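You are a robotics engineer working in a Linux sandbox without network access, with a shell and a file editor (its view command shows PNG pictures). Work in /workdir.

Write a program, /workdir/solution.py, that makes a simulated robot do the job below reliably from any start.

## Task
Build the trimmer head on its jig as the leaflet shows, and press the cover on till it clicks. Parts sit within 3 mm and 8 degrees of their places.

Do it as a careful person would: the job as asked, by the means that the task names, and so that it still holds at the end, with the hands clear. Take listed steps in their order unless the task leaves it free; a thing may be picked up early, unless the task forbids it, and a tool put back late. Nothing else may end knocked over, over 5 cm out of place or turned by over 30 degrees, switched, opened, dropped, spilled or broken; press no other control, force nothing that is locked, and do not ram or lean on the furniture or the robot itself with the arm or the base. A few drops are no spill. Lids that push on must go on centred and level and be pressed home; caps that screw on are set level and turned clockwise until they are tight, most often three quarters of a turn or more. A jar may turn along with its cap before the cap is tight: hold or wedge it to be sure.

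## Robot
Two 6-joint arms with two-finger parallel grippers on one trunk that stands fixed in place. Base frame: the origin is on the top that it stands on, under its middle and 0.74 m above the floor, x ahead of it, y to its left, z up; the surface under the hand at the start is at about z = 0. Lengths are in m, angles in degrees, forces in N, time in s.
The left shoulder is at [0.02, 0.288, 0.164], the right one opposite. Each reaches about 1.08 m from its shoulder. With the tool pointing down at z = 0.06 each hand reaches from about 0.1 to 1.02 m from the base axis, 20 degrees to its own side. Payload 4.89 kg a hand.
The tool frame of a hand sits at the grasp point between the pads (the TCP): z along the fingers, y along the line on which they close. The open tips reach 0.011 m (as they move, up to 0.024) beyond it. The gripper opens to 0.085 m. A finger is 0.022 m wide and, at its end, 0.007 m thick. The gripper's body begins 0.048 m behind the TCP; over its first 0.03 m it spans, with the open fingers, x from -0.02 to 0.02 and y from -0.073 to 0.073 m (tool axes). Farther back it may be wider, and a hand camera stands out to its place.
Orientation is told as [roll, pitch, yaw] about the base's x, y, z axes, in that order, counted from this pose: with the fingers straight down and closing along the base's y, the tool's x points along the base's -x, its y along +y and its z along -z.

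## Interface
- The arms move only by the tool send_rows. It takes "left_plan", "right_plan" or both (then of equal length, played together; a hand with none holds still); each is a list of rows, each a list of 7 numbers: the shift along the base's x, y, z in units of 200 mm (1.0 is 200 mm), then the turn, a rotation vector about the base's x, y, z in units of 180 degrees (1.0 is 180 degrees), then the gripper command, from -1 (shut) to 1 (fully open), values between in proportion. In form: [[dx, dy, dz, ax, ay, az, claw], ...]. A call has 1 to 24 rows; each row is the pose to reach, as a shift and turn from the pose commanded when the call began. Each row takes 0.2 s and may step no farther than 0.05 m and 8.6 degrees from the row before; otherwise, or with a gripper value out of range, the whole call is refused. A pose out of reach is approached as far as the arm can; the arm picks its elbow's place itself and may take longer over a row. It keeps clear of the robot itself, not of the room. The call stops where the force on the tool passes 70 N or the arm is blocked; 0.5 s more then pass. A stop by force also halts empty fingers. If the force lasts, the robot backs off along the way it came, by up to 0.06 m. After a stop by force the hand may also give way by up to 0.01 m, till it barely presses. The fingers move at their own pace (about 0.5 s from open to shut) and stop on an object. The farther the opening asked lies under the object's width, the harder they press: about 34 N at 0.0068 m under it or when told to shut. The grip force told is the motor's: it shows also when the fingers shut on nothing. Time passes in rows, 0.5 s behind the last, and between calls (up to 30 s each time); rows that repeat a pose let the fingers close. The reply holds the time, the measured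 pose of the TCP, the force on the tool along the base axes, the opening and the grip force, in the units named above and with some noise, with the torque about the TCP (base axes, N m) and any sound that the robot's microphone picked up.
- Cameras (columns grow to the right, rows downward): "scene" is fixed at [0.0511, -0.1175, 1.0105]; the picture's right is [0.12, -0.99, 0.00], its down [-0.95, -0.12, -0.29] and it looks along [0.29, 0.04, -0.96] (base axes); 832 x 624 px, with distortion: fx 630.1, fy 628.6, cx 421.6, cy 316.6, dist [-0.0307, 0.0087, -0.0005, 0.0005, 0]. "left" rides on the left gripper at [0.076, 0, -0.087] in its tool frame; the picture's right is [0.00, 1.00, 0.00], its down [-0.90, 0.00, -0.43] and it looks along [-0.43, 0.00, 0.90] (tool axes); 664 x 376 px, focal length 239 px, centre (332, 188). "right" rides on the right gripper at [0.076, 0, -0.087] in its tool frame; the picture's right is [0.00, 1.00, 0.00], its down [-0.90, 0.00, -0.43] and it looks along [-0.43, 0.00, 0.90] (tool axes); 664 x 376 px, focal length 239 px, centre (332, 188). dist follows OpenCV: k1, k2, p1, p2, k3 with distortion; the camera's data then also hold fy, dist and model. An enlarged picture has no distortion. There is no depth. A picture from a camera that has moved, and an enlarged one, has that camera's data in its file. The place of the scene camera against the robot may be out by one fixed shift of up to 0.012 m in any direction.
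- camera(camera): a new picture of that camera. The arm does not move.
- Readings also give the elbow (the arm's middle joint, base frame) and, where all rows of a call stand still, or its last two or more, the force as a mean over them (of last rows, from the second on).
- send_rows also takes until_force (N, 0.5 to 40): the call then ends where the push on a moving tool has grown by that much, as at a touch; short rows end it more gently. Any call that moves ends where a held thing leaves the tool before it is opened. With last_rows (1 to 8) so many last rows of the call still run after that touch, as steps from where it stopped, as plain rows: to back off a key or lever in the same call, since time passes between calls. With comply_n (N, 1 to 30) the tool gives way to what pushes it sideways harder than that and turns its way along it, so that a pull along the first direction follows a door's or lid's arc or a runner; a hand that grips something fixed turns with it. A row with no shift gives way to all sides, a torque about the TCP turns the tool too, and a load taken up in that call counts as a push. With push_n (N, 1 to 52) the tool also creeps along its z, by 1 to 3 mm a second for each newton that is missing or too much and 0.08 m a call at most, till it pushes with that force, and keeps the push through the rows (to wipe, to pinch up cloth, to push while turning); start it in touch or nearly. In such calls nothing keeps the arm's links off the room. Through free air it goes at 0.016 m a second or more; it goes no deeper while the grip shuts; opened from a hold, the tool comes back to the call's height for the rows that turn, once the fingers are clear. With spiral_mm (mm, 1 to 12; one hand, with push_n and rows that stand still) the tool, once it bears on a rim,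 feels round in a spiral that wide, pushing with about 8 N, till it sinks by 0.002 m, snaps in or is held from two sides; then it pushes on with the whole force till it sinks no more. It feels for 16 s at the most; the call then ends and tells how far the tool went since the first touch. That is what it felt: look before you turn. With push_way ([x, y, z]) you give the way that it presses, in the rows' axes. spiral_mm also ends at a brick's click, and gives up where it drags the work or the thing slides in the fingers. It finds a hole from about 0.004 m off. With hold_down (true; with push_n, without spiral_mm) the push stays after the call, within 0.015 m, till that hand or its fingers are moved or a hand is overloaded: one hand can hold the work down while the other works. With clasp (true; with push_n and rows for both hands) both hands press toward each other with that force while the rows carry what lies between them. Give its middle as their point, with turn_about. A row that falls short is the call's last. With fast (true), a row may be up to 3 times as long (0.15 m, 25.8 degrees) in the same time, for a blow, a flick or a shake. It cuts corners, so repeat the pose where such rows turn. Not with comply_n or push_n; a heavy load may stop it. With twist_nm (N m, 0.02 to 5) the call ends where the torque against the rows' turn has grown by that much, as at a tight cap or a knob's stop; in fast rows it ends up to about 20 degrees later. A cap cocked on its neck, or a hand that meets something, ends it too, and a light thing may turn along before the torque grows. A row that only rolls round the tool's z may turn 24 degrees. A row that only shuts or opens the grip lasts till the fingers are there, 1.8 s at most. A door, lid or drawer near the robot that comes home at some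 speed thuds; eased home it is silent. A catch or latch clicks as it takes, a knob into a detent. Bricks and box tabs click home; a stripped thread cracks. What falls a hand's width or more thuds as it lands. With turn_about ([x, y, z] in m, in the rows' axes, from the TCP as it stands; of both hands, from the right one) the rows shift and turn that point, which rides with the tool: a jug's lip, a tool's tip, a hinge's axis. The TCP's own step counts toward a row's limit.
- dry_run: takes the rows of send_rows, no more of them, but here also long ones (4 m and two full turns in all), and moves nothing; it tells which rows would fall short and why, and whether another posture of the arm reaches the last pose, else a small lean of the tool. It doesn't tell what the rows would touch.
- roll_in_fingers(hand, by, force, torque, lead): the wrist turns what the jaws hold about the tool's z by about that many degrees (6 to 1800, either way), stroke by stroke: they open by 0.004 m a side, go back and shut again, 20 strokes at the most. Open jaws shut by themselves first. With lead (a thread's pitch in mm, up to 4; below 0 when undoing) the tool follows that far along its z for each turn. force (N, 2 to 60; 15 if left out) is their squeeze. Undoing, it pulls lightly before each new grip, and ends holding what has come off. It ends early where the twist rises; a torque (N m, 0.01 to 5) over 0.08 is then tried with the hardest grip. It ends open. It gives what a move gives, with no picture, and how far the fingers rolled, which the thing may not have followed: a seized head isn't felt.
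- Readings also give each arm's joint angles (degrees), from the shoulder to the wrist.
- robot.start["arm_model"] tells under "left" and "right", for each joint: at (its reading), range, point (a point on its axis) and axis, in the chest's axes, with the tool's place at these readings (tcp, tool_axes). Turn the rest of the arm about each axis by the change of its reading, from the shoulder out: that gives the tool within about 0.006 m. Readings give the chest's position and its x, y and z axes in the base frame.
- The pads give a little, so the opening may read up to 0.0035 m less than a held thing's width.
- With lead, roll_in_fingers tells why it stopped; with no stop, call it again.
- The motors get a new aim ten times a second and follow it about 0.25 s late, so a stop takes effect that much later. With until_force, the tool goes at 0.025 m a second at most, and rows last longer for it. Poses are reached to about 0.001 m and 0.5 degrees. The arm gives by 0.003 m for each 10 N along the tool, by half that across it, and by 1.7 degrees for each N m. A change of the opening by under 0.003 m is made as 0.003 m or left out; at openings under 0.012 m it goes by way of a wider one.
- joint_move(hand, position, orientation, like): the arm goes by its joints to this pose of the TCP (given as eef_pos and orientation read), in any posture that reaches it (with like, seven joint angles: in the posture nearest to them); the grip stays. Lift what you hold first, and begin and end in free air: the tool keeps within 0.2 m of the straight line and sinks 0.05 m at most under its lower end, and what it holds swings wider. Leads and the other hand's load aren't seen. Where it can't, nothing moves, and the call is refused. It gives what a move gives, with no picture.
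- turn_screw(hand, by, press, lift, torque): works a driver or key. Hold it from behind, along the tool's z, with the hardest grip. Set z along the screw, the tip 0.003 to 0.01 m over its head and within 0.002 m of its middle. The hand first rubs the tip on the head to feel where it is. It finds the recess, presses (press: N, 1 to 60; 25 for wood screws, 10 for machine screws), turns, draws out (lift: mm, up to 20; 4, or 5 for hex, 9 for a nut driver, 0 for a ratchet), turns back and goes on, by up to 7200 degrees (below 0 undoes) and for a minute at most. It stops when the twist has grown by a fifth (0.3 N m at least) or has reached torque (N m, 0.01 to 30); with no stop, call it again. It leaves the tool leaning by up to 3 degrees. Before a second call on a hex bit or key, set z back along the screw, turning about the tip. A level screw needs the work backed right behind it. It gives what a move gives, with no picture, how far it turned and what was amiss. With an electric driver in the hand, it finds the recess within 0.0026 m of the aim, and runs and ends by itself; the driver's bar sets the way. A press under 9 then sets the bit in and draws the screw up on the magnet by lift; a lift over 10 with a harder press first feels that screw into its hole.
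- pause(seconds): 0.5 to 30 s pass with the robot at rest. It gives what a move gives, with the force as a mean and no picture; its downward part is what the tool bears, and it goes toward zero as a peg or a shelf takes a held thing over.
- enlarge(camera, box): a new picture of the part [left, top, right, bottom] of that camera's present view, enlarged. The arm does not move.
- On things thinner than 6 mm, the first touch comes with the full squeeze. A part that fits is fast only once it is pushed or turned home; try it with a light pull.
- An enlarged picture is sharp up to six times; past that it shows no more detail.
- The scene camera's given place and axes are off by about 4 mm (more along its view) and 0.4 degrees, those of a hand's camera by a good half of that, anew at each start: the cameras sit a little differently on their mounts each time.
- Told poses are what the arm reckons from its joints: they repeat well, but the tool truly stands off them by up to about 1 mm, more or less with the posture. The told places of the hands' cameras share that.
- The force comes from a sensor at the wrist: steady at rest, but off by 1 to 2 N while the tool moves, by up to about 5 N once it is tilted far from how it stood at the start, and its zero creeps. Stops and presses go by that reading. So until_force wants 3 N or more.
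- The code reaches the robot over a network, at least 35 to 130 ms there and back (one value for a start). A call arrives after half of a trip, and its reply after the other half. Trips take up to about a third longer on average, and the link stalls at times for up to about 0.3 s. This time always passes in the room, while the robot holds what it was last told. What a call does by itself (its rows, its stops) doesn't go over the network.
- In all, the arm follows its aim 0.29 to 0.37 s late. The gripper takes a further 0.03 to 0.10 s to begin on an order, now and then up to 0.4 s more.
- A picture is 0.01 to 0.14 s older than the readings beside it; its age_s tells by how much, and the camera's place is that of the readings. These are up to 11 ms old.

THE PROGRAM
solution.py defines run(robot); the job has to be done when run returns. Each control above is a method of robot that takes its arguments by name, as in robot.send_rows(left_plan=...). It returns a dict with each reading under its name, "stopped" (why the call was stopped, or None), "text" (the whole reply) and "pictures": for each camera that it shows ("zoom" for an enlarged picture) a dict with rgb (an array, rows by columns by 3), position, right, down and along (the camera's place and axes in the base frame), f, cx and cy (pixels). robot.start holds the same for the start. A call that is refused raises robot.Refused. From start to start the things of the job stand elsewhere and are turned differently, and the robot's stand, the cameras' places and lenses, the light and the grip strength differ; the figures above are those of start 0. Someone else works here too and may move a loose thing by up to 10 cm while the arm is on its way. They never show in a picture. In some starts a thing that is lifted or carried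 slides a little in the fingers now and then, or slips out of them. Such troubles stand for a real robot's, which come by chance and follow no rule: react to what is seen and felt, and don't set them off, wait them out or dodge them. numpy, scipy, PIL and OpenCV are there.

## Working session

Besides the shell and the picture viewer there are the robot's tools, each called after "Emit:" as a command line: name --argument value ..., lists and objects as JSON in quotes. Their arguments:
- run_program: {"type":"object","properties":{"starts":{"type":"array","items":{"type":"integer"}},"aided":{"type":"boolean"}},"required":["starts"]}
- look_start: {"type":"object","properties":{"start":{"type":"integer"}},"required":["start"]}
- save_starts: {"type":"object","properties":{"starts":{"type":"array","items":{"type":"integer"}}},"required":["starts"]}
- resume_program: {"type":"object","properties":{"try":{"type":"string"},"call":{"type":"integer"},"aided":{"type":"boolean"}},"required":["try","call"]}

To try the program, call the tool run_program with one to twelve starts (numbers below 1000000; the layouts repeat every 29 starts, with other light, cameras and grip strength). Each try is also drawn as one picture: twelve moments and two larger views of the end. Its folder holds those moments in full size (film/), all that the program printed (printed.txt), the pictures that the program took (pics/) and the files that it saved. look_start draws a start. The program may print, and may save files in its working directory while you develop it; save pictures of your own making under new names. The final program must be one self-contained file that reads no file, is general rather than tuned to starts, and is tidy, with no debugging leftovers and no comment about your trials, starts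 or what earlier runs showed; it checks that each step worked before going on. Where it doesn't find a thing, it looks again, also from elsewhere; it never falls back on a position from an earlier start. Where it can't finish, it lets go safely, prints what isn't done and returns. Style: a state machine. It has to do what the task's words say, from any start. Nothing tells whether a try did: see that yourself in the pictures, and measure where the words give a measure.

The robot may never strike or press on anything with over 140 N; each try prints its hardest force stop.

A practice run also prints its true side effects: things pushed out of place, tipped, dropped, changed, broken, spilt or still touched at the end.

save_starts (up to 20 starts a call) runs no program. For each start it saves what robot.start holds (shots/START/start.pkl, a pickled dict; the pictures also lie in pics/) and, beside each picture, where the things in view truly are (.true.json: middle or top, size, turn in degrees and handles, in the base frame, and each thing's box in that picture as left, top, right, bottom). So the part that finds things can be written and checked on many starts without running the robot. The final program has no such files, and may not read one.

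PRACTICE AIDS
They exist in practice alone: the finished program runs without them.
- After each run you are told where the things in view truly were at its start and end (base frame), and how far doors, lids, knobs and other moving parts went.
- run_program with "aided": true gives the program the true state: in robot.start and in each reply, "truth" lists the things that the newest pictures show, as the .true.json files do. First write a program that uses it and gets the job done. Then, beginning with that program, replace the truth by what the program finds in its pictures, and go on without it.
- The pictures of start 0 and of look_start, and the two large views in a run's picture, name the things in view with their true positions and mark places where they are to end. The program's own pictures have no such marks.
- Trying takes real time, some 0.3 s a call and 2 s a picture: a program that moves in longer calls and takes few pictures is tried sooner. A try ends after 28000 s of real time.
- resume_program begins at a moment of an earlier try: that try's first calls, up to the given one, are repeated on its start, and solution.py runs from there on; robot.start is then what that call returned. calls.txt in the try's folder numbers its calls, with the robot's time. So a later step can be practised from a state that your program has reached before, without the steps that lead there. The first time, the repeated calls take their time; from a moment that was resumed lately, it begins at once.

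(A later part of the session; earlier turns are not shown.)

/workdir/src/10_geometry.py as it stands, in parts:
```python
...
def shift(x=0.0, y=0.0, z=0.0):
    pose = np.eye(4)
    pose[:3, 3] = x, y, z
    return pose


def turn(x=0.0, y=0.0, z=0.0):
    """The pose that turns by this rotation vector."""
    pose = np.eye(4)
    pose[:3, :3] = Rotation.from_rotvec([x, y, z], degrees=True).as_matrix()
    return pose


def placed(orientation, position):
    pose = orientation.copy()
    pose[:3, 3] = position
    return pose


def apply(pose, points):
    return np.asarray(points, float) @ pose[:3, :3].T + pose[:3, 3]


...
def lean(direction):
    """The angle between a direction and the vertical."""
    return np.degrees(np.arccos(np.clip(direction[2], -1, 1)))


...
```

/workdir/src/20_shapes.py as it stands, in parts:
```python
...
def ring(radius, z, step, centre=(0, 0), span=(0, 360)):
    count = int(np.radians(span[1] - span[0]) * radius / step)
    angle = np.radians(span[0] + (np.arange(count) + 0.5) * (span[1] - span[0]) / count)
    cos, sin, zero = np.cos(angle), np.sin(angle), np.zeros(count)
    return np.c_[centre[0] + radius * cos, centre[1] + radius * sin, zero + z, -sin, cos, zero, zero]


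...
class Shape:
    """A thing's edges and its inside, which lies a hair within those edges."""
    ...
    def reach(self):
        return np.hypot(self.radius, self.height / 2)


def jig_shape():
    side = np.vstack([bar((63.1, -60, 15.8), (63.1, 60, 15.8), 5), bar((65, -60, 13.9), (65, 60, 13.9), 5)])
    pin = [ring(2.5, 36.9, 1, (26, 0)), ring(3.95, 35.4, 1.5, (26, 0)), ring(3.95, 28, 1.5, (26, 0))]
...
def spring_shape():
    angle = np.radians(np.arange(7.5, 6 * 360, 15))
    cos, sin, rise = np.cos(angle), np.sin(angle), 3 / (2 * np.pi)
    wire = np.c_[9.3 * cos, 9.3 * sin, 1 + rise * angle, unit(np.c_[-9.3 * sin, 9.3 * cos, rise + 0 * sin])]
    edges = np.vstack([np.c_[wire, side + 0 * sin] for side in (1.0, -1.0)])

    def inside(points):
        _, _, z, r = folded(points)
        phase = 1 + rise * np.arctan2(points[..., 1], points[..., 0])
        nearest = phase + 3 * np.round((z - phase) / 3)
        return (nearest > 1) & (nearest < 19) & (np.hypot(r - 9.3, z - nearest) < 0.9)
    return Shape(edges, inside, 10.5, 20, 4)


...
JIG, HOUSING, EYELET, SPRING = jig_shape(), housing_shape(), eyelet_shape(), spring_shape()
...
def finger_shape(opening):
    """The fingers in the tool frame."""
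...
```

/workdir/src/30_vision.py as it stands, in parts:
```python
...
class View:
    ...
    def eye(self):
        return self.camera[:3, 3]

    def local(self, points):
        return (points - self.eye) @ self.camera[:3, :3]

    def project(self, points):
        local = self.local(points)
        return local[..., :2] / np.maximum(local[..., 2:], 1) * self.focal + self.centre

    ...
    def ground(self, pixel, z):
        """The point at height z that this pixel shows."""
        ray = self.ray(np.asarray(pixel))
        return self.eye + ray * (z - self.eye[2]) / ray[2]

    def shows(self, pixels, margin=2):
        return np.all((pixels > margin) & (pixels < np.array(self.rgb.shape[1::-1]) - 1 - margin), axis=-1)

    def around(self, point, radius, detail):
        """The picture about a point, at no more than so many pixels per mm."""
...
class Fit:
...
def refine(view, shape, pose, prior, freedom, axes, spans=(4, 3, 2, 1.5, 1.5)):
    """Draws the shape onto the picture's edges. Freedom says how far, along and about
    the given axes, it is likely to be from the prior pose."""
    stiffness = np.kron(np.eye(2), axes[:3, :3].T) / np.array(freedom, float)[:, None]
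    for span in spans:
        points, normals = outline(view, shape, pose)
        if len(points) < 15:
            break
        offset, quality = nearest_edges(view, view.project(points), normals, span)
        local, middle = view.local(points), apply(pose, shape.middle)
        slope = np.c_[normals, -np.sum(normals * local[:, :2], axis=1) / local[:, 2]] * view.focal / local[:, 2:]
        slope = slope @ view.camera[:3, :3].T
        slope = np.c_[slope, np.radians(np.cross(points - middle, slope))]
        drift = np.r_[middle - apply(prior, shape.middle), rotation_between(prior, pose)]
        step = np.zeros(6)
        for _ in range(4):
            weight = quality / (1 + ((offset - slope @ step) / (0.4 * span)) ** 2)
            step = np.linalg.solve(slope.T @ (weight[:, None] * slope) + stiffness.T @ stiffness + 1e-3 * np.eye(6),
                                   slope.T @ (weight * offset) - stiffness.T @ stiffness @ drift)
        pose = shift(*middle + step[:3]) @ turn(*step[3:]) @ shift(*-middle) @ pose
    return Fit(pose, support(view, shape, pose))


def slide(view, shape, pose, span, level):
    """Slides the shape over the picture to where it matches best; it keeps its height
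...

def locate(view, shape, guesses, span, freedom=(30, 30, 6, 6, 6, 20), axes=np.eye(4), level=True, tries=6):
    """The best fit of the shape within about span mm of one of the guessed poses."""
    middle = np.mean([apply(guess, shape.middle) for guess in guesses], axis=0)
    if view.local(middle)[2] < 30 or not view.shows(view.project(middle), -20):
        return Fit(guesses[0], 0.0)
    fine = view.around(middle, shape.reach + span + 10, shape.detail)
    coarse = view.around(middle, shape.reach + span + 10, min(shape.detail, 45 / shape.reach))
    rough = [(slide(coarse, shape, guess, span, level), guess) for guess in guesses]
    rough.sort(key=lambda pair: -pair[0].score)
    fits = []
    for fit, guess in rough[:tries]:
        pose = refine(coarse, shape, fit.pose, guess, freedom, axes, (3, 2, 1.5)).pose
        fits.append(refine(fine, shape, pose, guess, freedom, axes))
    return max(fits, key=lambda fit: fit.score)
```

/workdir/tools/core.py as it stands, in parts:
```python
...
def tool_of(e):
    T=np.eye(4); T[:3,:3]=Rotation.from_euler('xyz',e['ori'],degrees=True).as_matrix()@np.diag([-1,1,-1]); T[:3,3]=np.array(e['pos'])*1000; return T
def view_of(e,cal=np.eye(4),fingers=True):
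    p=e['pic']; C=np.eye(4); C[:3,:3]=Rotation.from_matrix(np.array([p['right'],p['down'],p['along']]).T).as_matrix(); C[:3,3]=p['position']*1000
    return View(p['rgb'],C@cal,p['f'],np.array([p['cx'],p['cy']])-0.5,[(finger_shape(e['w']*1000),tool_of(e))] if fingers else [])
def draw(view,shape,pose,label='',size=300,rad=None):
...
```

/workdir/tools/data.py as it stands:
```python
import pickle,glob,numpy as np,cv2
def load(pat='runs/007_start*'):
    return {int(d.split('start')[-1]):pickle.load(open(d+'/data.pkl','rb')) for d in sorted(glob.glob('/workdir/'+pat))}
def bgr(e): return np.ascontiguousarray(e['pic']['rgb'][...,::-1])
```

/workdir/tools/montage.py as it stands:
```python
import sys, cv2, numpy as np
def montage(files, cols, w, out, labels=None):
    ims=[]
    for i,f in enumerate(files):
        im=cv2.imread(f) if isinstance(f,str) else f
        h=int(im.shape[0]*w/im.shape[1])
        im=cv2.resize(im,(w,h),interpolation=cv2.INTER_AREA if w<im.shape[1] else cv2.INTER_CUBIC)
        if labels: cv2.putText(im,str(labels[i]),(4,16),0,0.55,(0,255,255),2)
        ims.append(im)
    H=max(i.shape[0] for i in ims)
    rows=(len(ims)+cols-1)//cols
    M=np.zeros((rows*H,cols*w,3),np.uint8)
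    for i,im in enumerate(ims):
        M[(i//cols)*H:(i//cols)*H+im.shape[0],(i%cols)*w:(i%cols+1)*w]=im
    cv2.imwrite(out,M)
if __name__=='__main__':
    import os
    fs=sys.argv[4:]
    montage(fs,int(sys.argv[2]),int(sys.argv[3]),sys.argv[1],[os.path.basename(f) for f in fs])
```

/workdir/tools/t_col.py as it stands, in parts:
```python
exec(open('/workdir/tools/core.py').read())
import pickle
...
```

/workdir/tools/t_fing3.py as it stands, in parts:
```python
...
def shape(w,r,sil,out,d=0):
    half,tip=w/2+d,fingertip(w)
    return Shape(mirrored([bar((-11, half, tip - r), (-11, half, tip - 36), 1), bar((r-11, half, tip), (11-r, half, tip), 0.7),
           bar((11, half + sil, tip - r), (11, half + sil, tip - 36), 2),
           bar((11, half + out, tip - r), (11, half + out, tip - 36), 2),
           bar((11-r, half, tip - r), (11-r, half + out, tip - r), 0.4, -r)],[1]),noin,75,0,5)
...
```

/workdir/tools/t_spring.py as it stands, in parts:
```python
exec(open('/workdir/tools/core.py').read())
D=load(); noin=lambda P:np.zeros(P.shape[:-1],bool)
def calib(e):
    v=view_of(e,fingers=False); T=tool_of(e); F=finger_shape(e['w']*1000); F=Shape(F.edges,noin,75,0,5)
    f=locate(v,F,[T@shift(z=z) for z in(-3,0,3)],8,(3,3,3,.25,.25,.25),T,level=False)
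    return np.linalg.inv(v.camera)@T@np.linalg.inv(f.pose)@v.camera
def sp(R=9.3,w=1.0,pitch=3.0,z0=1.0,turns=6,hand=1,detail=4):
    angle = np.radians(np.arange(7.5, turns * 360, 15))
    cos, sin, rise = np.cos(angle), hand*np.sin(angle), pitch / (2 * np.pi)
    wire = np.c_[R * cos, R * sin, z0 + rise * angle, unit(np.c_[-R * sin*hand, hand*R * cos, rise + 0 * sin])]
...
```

```bash
cd /workdir && python - <<'EOF'
s=open('src/30_vision.py').read()
a=s.index("def locate(")
s=s[:a]+'''def locate(view, shape, guesses, span, freedom, axes=np.eye(4), level=True):
    """The best fit of the shape within about span mm of one of the guessed poses."""
    middle = np.mean([shape.middle_at(guess) for guess in guesses], axis=0)
    if view.local(middle)[2] < 30 or not view.shows(view.project(middle), -20):
        return Fit(guesses[0], 0.0)
    fine = view.around(middle, shape.reach + span + 10, shape.detail)
    coarse = view.around(middle, shape.reach + span + 10, min(shape.detail, 45 / shape.reach))

    def best_of(pairs, span, count):
        rough = sorted([(slide(coarse, shape, pose, span, level), prior) for pose, prior in pairs],
                       key=lambda pair: -pair[0].score)
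        fits = []
        for fit, prior in rough[:count]:
            pose = refine(coarse, shape, fit.pose, prior, freedom, axes, (3, 2, 1.5)).pose
            fits.append((refine(fine, shape, pose, prior, freedom, axes), prior))
        return max(fits, key=lambda pair: pair[0].score)

    best, prior = best_of(zip(guesses, guesses), span, 6)
    nudges = [turn(*8 * sign * axes[:3, axis]) for axis in (0, 1) if freedom[3 + axis] >= 5 for sign in (1, -1)]
    for _ in range(3 if nudges else 0):
        rival, _ = best_of([(about(shape.middle_at(best.pose), nudge) @ best.pose, prior) for nudge in nudges], 5, 2)
        if rival.score < best.score + 0.02:
            break
        best = rival
    return best
'''
s=s.replace("apply(pose, shape.middle)","shape.middle_at(pose)").replace("apply(prior, shape.middle)","shape.middle_at(prior)")
s=s.replace("pose = shift(*middle + step[:3]) @ turn(*step[3:]) @ shift(*-middle) @ pose","pose = shift(*step[:3]) @ about(middle, turn(*step[3:])) @ pose")
open('src/30_vision.py','w').write(s)
s=open('src/20_shapes.py').read()
s=s.replace('''        return np.hypot(self.radius, self.height / 2)
''','''        return np.hypot(self.radius, self.height / 2)

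    def middle_at(self, pose):
        return apply(pose, self.middle)
''')
s=s.replace("rise = np.cos(angle), np.sin(angle), 3 / (2 * np.pi)","rise = np.cos(angle), np.sin(angle), 3.1 / (2 * np.pi)").replace("1 + rise * angle","0.7 + rise * angle").replace("phase = 1 + rise","phase = 0.7 + rise").replace("phase + 3 * np.round((z - phase) / 3)","phase + 3.1 * np.round((z - phase) / 3.1)").replace("(nearest > 1) & (nearest < 19)","(nearest > 0.7) & (nearest < 19.3)")
open('src/20_shapes.py','w').write(s)
s=open('src/10_geometry.py').read()
s=s.replace('''def placed(''','''def about(point, motion):
    """The same motion, but with this point for its pivot."""
    return shift(*point) @ motion @ shift(*-np.asarray(point))


def placed(''')
open('src/10_geometry.py','w').write(s)
s=open('tools/core.py').read()
s+='''
noin=lambda P:np.zeros(P.shape[:-1],bool)
def calib(e):
    v=view_of(e,fingers=False); T=tool_of(e); F=finger_shape(e['w']*1000); F=Shape(F.edges,noin,75,0,5)
    f=locate(v,F,[T@shift(z=z) for z in(-3,0,3)],8,(3,3,3,.25,.25,.25),T,level=False)
    return np.linalg.inv(v.camera)@T@np.linalg.inv(f.pose)@v.camera
np.set_printoptions(precision=2,suppress=True,linewidth=200)
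'''
open('tools/core.py','w').write(s)
EOF
cat > tools/t_disc.py <<'EOF'
exec(open('/workdir/tools/core.py').read())
import time
D=load()
def st(S,h,oris,g,floor): return [shift(g[0],g[1],floor+h)@o@shift(*-S.middle) for o in oris]
H={'e_up':(EYELET,11,[turn(z=y) for y in range(0,180,12)]),'e_side':(EYELET,10,[turn(z=y)@turn(x=90) for y in range(0,180,12)]),
   'e_face':(EYELET,5.4,[turn(z=y)@turn(y=90) for y in range(0,180,12)]),'s_up':(SPRING,10,[turn(z=y) for y in range(0,360,60)]),
   's_ly':(SPRING,10.4,[turn(z=h)@turn(y=90)@turn(z=y) for h in range(0,180,15) for y in(0,120,240)])}
rng=np.random.default_rng(0); R={}
for s in D:
    cal={e['hand']:calib(e) for e in D[s] if e['tag']=='fingers'}
    for e in D[s]:
        if e['tag'].split()[-1] not in('eyelet','spring','peg'): continue
        n=e['tag'].split()[-1]; v=view_of(e,cal[e['hand']]); c0=v.ground(np.array([332,188.]),15)
        if n=='peg': c=c0; floor=10; kind='peg'
        else:
            ts=[t for t in e['truth'] if t['name'].endswith(n)]
            if not ts: continue
            t=min(ts,key=lambda t:np.hypot(*(np.array(t['centre'][:2])*1000-c0[:2]))); c=np.array(t['centre'])*1000
            floor=round(t['foot_top_z'][0]*100)*10; kind=n+('L' if t['tilt']>60 else '')
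        g=c+np.r_[rng.normal(0,2,2),0]; row=[]; t0=time.process_time()
        for k,(S,h,o) in H.items(): row.append(locate(v,S,st(S,h,o,g,floor),10,(30,30,.5,2,2,30)).score)
        R.setdefault(e['tag'].split()[0]+' '+kind,[]).append(row+[time.process_time()-t0])
print(list(H))
for k,r in R.items(): r=np.array(r); print(k,len(r),'min',r.min(0),'max',r.max(0))
print(np.array(R['far spring']));print(np.array(R['far springL']));print(np.array(R['near spring']));print(np.array(R['near springL']))
EOF
python tools/t_disc.py
```

```text
['e_up', 'e_side', 'e_face', 's_up', 's_ly']
far eyelet 23 min [0.33 0.22 0.17 0.12 0.15 0.69] max [0.81 0.53 0.36 0.23 0.22 0.92]
far spring 8 min [0.21 0.2  0.16 0.41 0.11 0.8 ] max [0.3  0.31 0.35 0.53 0.28 1.  ]
far peg 12 min [0.13 0.14 0.09 0.09 0.06 0.75] max [0.24 0.26 0.23 0.21 0.11 0.96]
near eyelet 23 min [0.58 0.23 0.1  0.08 0.12 0.86] max [0.88 0.43 0.42 0.2  0.18 0.98]
near spring 8 min [0.18 0.15 0.18 0.44 0.23 0.85] max [0.27 0.27 0.23 0.54 0.26 0.97]
far springL 4 min [0.25 0.28 0.22 0.18 0.42 0.86] max [0.29 0.32 0.23 0.22 0.52 0.87]
near springL 4 min [0.22 0.2  0.12 0.21 0.44 0.84] max [0.31 0.28 0.25 0.22 0.47 0.95]
far eyeletL 1 min [0.35 0.54 0.39 0.15 0.3  0.86] max [0.35 0.54 0.39 0.15 0.3  0.86]
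near eyeletL 1 min [0.41 0.67 0.13 0.16 0.17 0.94] max [0.41 0.67 0.13 0.16 0.17 0.94]
[[0.3  0.27 0.27 0.52 0.28 0.88]
 [0.28 0.27 0.22 0.44 0.12 0.83]
 [0.21 0.22 0.21 0.41 0.11 0.8 ]
 [0.23 0.2  0.16 0.52 0.27 1.  ]
 [0.28 0.31 0.35 0.53 0.23 0.88]
 [0.24 0.28 0.21 0.47 0.21 0.9 ]
 [0.26 0.25 0.21 0.43 0.19 0.85]
 [0.26 0.23 0.22 0.42 0.27 0.91]]
[[0.26 0.32 0.22 0.22 0.52 0.86]
 [0.25 0.29 0.22 0.2  0.5  0.86]
 [0.25 0.28 0.23 0.18 0.42 0.86]
 [0.29 0.3  0.23 0.19 0.5  0.87]]
[[0.23 0.26 0.2  0.51 0.25 0.85]
 [0.27 0.27 0.23 0.52 0.26 0.94]
 [0.22 0.15 0.2  0.44 0.25 0.93]
 [0.24 0.16 0.23 0.52 0.23 0.97]
 [0.24 0.22 0.23 0.54 0.26 0.94]
 [0.22 0.21 0.22 0.5  0.25 0.9 ]
 [0.2  0.19 0.19 0.48 0.25 0.97]
 [0.18 0.19 0.18 0.51 0.24 0.87]]
[[0.23 0.2  0.12 0.21 0.47 0.95]
 [0.31 0.28 0.2  0.22 0.44 0.84]
 [0.22 0.23 0.18 0.22 0.44 0.88]
 [0.23 0.25 0.25 0.21 0.44 0.89]]
```

```bash
cd /workdir && cat > tools/t_far.py <<'EOF'
exec(open('/workdir/tools/core.py').read())
D=load()
def st(S,h,oris,g,floor): return [shift(g[0],g[1],floor+h)@o@shift(*-S.middle) for o in oris]
rng=np.random.default_rng(0); ims=[]
for s in D:
    cal={e['hand']:calib(e) for e in D[s] if e['tag']=='fingers'}
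    for e in D[s]:
        if e['tag']!='far eyelet': continue
        v=view_of(e,cal[e['hand']]); c0=v.ground(np.array([332,188.]),15)
        t=min([t for t in e['truth'] if t['name'].endswith('eyelet')],key=lambda t:np.hypot(*(np.array(t['centre'][:2])*1000-c0[:2]))); c=np.array(t['centre'])*1000
        floor=round(t['foot_top_z'][0]*100)*10; g=c+np.r_[rng.normal(0,2,2),0]
        f=locate(v,EYELET,st(EYELET,11,[turn(z=y) for y in range(0,180,12)],g,floor)+st(EYELET,10,[turn(z=y)@turn(x=90) for y in range(0,180,12)],g,floor),10,(30,30,3,3,3,30))
        ims.append(draw(v,EYELET,f.pose,f'{s} {f.score:.2f} {(EYELET.middle_at(f.pose)-c).round(1)}',300))
montage(ims,6,301,'scratch/m2.png')
EOF
python tools/t_far.py
```

```text
(no output)
```

View /workdir/scratch/m2.png

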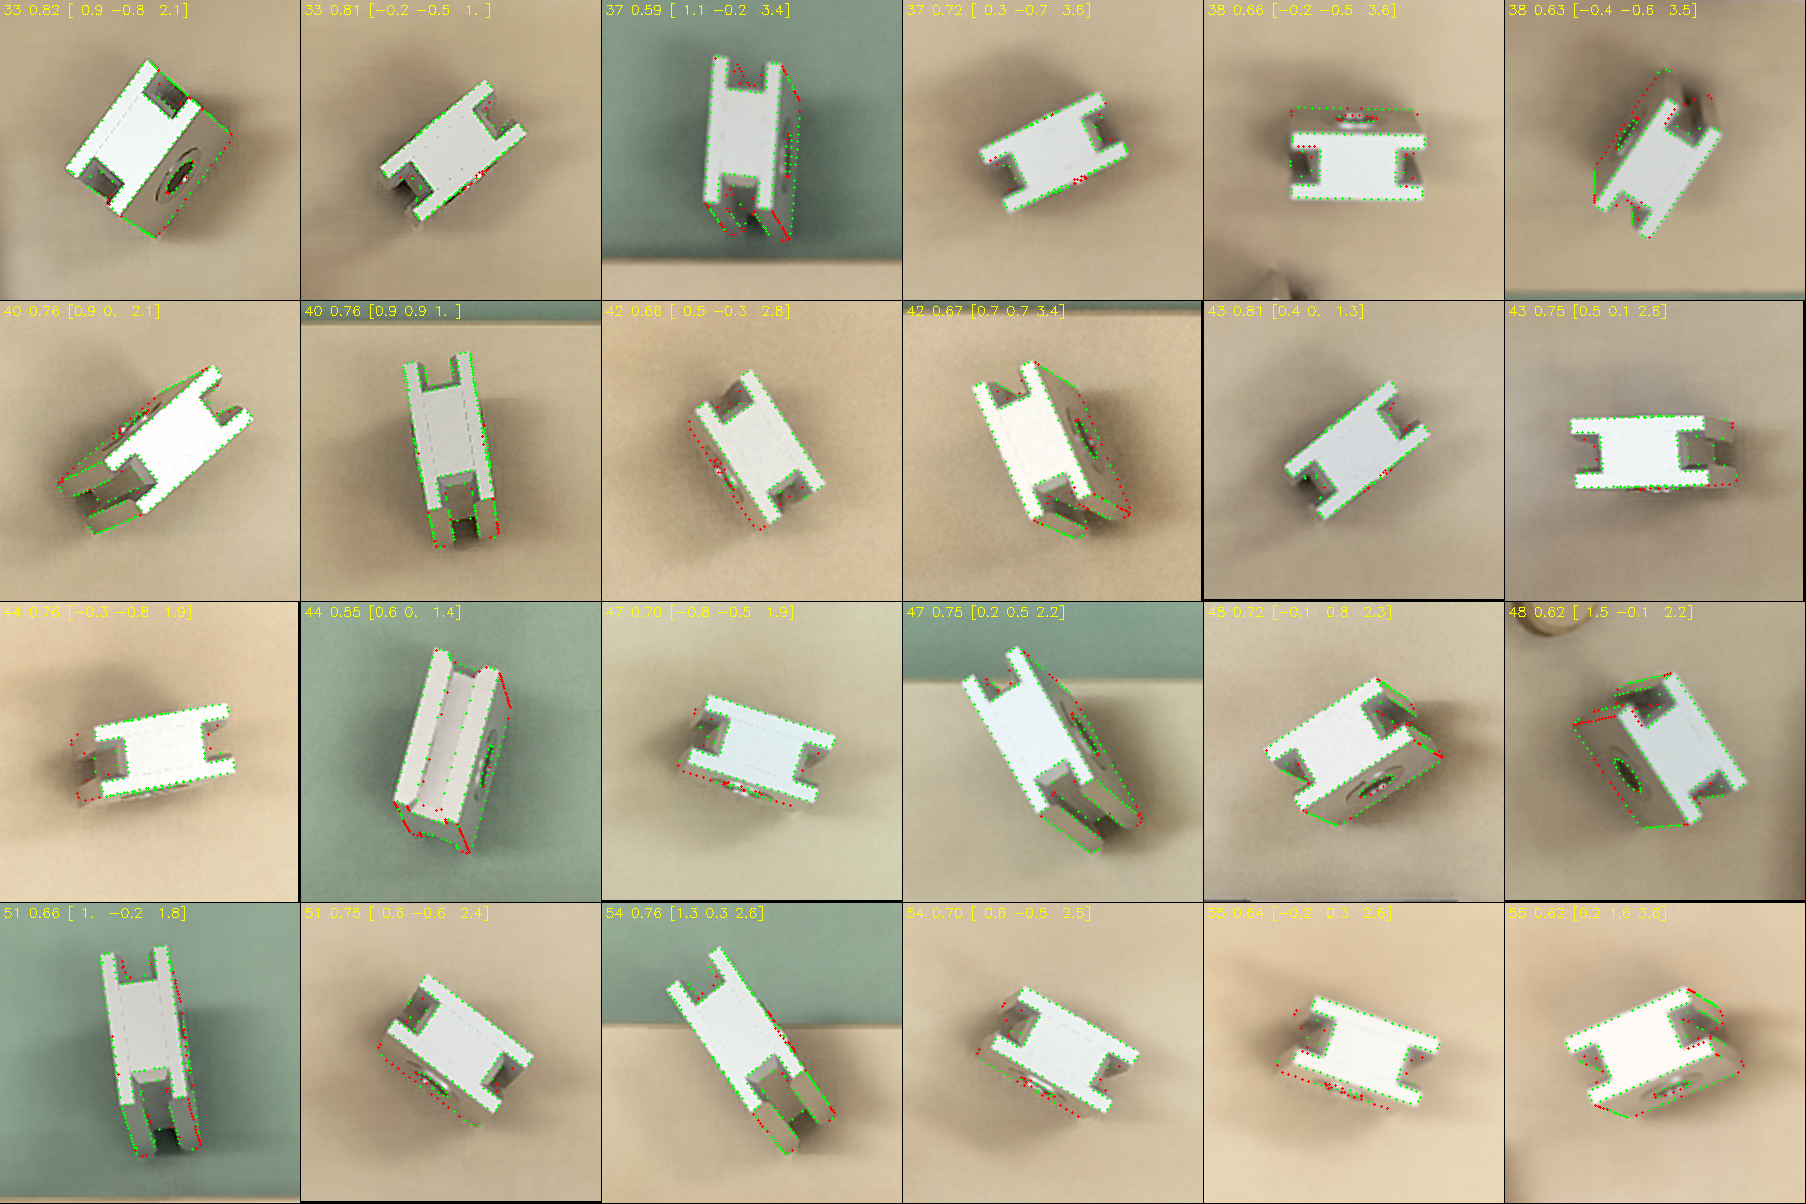

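```bash
cd /workdir && sed -i 's|min(shape.detail, 45 / shape.reach)|min(shape.detail, COARSE / shape.reach)|' src/30_vision.py && cat > tools/t_conv.py <<'EOF'
exec(open('/workdir/tools/core.py').read())
import time
D=load(); C=[]
SH=dict(housing=HOUSING,eyelet=EYELET,spring=SPRING,spool=SPOOL,knob=KNOB,cover=COVER)
for s in D:
    cal={e['hand']:calib(e) for e in D[s] if e['tag']=='fingers'}
    for e in D[s]:
        n=e['tag'].split()[-1]
        if n not in SH: continue
        v=view_of(e,cal[e['hand']]); c0=v.ground(np.array([332,188.]),15)
        ts=[t for t in e['truth'] if t['name'].endswith(n)]
        t=min(ts,key=lambda t:np.hypot(*(np.array(t['centre'][:2])*1000-c0[:2]))); C.append((s,e['tag'],n,v,t))
def guesses(n,g,floor,ph,step):
    S=SH[n]; T=turn(z=ph)
    if n=='eyelet': o=[(h,turn(z=y)@r) for h,r in((11,np.eye(4)),(10,turn(x=90)),(5.4,turn(y=90))) for y in range(0,180,step)]
    elif n=='spring': o=[(10,turn(z=y)) for y in range(0,360,60)]+[(10.4,turn(z=h)@turn(y=90)@turn(z=y)) for h in range(0,180,15) for y in(0,120,240)]
    elif n=='housing': o=[(20,turn(z=y)) for y in range(0,180,step)]
    else: o=[(S.height/2,np.eye(4))]
    return [shift(g[0],g[1],floor+h)@T@r@shift(*-S.middle) for h,r in o]
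for COARSE,step in ((45,12),(30,12),(22,12),(30,8)):
    rng=np.random.default_rng(1); R={}
    for rep in range(3):
      for s,tag,n,v,t in C:
        c=np.array(t['centre'])*1000; floor=10 if t['foot_top_z'][0]>.005 else 0; t0=time.process_time()
        f=locate(v,SH[n],guesses(n,c+rng.normal(0,3,3),floor,rng.uniform(0,360),step),14,(30,30,.5,2,2,30) if n in('eyelet','spring') else (30,30,6,12,12,30))
        err=np.linalg.norm(SH[n].middle_at(f.pose)-c); tl=abs(min(lean(f.pose[:3,2]),180-lean(f.pose[:3,2]))-t['tilt'])
        R.setdefault(tag,[]).append([err,tl,f.score,time.process_time()-t0])
    print(COARSE,step)
    for k,r in R.items(): r=np.array(r); print('  ',k,len(r),'bad',((r[:,0]>2.5)|(r[:,1]>5)).sum(),'maxerr',r[:,0].max().round(1),'min score',np.sort(r[:,2])[:3],'t',r[:,3].mean().round(2))
EOF
time python tools/t_conv.py
```

```text
Traceback (most recent call last):
  File "/workdir/tools/t_conv.py", line 6, in <module>
    cal={e['hand']:calib(e) for e in D[s] if e['tag']=='fingers'}
                   ~~~~~^^^
  File "<string>", line 24, in calib
  File "/workdir/src/30_vision.py", line 164, in locate
    coarse = view.around(middle, shape.reach + span + 10, min(shape.detail, COARSE / shape.reach))
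                                                                            ^^^^^^
NameError: name 'COARSE' is not defined

real	0m0.385s
user	0m0.522s
sys	0m0.068s
```

```bash
cd /workdir && sed -i 's|^import time|import time; COARSE=45|' tools/t_conv.py && time python tools/t_conv.py
```

```text
45 12
   far eyelet 72 bad 0 maxerr 1.5 min score [0.54 0.54 0.54] t 0.24
   far spring 36 bad 2 maxerr 2.7 min score [0.41 0.41 0.41] t 0.3
   near eyelet 72 bad 0 maxerr 0.9 min score [0.57 0.57 0.58] t 0.27
   near housing 36 bad 0 maxerr 1.5 min score [0.64 0.64 0.64] t 0.28
   near cover 36 bad 0 maxerr 1.2 min score [0.54 0.54 0.55] t 0.09
   near spool 36 bad 0 maxerr 1.1 min score [0.65 0.65 0.66] t 0.08
   near knob 36 bad 0 maxerr 1.3 min score [0.54 0.54 0.54] t 0.06
   near spring 36 bad 0 maxerr 1.5 min score [0.39 0.4  0.42] t 0.3
30 12
   far eyelet 72 bad 1 maxerr 1.6 min score [0.54 0.54 0.54] t 0.2
   far spring 36 bad 6 maxerr 3.6 min score [0.39 0.4  0.41] t 0.25
   near eyelet 72 bad 0 maxerr 0.9 min score [0.57 0.57 0.58] t 0.23
   near housing 36 bad 0 maxerr 1.5 min score [0.64 0.64 0.64] t 0.3
   near cover 36 bad 0 maxerr 1.2 min score [0.54 0.54 0.55] t 0.1
   near spool 36 bad 0 maxerr 1.1 min score [0.65 0.65 0.66] t 0.09
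   near knob 36 bad 0 maxerr 1.3 min score [0.54 0.54 0.54] t 0.07
   near spring 36 bad 0 maxerr 2.0 min score [0.35 0.38 0.4 ] t 0.25
22 12
   far eyelet 72 bad 18 maxerr 8.8 min score [0.39 0.39 0.54] t 0.17
   far spring 36 bad 8 maxerr 4.8 min score [0.29 0.3  0.34] t 0.21
   near eyelet 72 bad 0 maxerr 1.2 min score [0.45 0.45 0.46] t 0.19
   near housing 36 bad 1 maxerr 3.3 min score [0.4  0.42 0.43] t 0.27
   near cover 36 bad 1 maxerr 2.6 min score [0.3  0.3  0.31] t 0.09
   near spool 36 bad 0 maxerr 1.1 min score [0.65 0.65 0.66] t 0.08
   near knob 36 bad 0 maxerr 1.3 min score [0.54 0.54 0.54] t 0.06
   near spring 36 bad 1 maxerr 2.9 min score [0.35 0.36 0.36] t 0.21
30 8
   far eyelet 72 bad 4 maxerr 1.6 min score [0.54 0.54 0.54] t 0.25
   far spring 36 bad 6 maxerr 3.6 min score [0.39 0.4  0.41] t 0.24
   near eyelet 72 bad 0 maxerr 0.9 min score [0.57 0.57 0.58] t 0.29
   near housing 36 bad 0 maxerr 1.5 min score [0.64 0.64 0.64] t 0.3
   near cover 36 bad 0 maxerr 1.2 min score [0.54 0.54 0.55] t 0.09
   near spool 36 bad 0 maxerr 1.1 min score [0.65 0.65 0.66] t 0.08
   near knob 36 bad 0 maxerr 1.3 min score [0.54 0.54 0.54] t 0.06
   near spring 36 bad 0 maxerr 2.0 min score [0.35 0.38 0.4 ] t 0.24
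real	4m42.498s
user	4m38.809s
sys	0m4.236s
```

```bash
cd /workdir && sed -i 's|COARSE / shape.reach|50 / shape.reach|' src/30_vision.py && grep -n "shape.reach" src/30_vision.py && ls src tools runs
sed -n 1,60p runs/005_start0/calls.txt | cut -c1-200
```

```text
81:        steps = np.geomspace(0.8, 2 * shape.reach, 50) if own else np.arange(1.5, 110, 2)
163:    fine = view.around(middle, shape.reach + span + 10, shape.detail)
164:    coarse = view.around(middle, shape.reach + span + 10, min(shape.detail, 50 / shape.reach))
runs:
003_start0
004_start0
005_start0
006_start0
006_start29
007_start33
007_start37
007_start38
007_start40
007_start42
007_start43
007_start44
007_start47
007_start48
007_start51
007_start54
007_start55

src:
00_head.py
10_geometry.py
20_shapes.py
30_vision.py

tools:
core.py
data.py
geo.py
geo1.py
geo2.py
geo3.py
montage.py
t_col.py
t_conv.py
t_disc.py
t_far.py
t_fing.py
t_fing2.py
t_fing3.py
t_near.py
t_spring.py
t_spring2.py
t_spring3.py
1 1.7 s send_rows
2 3.8 s send_rows
3 6.2 s send_rows
4 7.9 s send_rows
5 9.2 s send_rows
6 11.2 s send_rows
7 11.3 s enlarge
8 13.0 s send_rows
9 15.3 s send_rows
10 16.9 s send_rows
11 18.2 s send_rows
12 18.3 s camera
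13 18.4 s enlarge
14 20.4 s send_rows
15 21.5 s pause
16 23.3 s send_rows
17 25.0 s send_rows
18 25.1 s enlarge
19 28.6 s send_rows
20 30.2 s send_rows
21 31.5 s send_rows
22 33.2 s send_rows
23 33.3 s enlarge
24 35.0 s send_rows
25 38.6 s send_rows
26 39.9 s send_rows
27 41.2 s send_rows
28 41.3 s camera
29 41.4 s enlarge
30 44.2 s send_rows
31 45.3 s pause
32 47.2 s send_rows
33 48.9 s send_rows
34 49.0 s enlarge
35 52.0 s send_rows
36 53.5 s send_rows
37 54.9 s send_rows
38 56.6 s send_rows
39 56.7 s enlarge
40 58.5 s send_rows
41 61.4 s send_rows
42 62.7 s send_rows
43 64.0 s send_rows
44 64.1 s camera
45 64.2 s enlarge
46 66.9 s send_rows
47 68.0 s pause
48 69.8 s send_rows
49 71.3 s send_rows
50 71.4 s enlarge
51 74.9 s send_rows
52 77.8 s send_rows
53 79.5 s send_rows
54 80.9 s send_rows
55 82.6 s send_rows
56 82.7 s enlarge
57 84.4 s send_rows
58 86.4 s send_rows
59 87.7 s send_rows
60 89.0 s send_rows
```

```bash
cd /workdir && python - <<'EOF'
exec(open('/workdir/tools/core.py').read())
import pickle,json
D=load()
st=pickle.load(open('shots/0/start.pkl','rb')); print(list(st)); print(st['text'][:600])
for s in D:
    cal={e['hand']:calib(e) for e in D[s] if e['tag']=='fingers'}
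    e=[e for e in D[s] if e['tag']=='far peg'][0]; v=view_of(e,cal[e['hand']])
    J=np.array([t['centre'] for t in D[s][0]['truth'] if t['name'].endswith('jig')][0])*1000
    best=max(((locate(v,Shape(ring(r,7,.7),noin,r,7,3),[shift(J[0]-70,J[1]-120,10)],25,(30,30,.1,.1,.1,.1)),r) for r in (5,5.5,6,6.5)),key=lambda p:p[0].score)
    print(s,J,best[0].pose[:2,3]-J[:2],best[1],round(best[0].score,2))
EOF
```

```text
['stopped', 'text', 'clock', 'left_eef_pos', 'left_orientation', 'left_contact_force', 'left_torque', 'left_width', 'left_grip_force', 'left_joint angles', 'left_elbow', 'right_eef_pos', 'right_orientation', 'right_contact_force', 'right_torque', 'right_width', 'right_grip_force', 'right_joint angles', 'right_elbow', 'chest position', 'chest axes', 'pictures', 'arm_model']
clock: 0.0
left_eef_pos: [0.5453, 0.1329, 0.3186]
left_orientation: [0.0, 0.0, -0.1]
left_contact_force: [0.0, 0.0, 0.0]
left_torque: [0.0, 0.0, 0.0]
left_width: 0.0851
left_grip_force: 0.0
left_joint angles: [16.9, 7.6, 0.0, 86.0, 93.6, 90.0, 16.8]
left_elbow: [0.1119, 0.397, 0.585]
right_eef_pos: [0.6139, -0.3236, 0.2659]
right_orientation: [0.0, 0.0, 0.0]
right_contact_force: [0.0, 0.0, 0.0]
right_torque: [0.0, 0.0, 0.0]
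right_width: 0.0851
right_grip_force: 0.0
right_joint angles: [-3.9, 8.3, 0.0, 92.9, 101.2, 90.0, -3.9]
right_elbow: [0.1221, -0.417, 0.5849]
chest position: [-0.0, -0.0001
33 [325.   0.  29.] [ -76.14 -114.71] 5 0.92
37 [375.  50.  29.] [ -74.9  -115.45] 5 0.9
38 [375.   0.  29.] [ -74.73 -115.28] 5 0.86
40 [325. 100.  29.] [ -64.67 -120.97] 5 0.15
42 [375.   0.  29.] [ -73.6  -115.19] 5 0.93
43 [375.   0.  29.] [ -75.51 -114.96] 5 0.89
44 [375.  50.  29.] [ -73.7 -115.5] 5 0.89
47 [325.   0.  29.] [ -74.55 -115.77] 6 0.85
48 [375.  50.  29.] [ -73.61 -114.45] 5 0.9
51 [325. 100.  29.] [ -73.63 -115.64] 6 0.84
54 [325.   0.  29.] [ -74.72 -115.15] 5 0.93
55 [375.   0.  29.] [ -74.45 -115.78] 5 0.9
```

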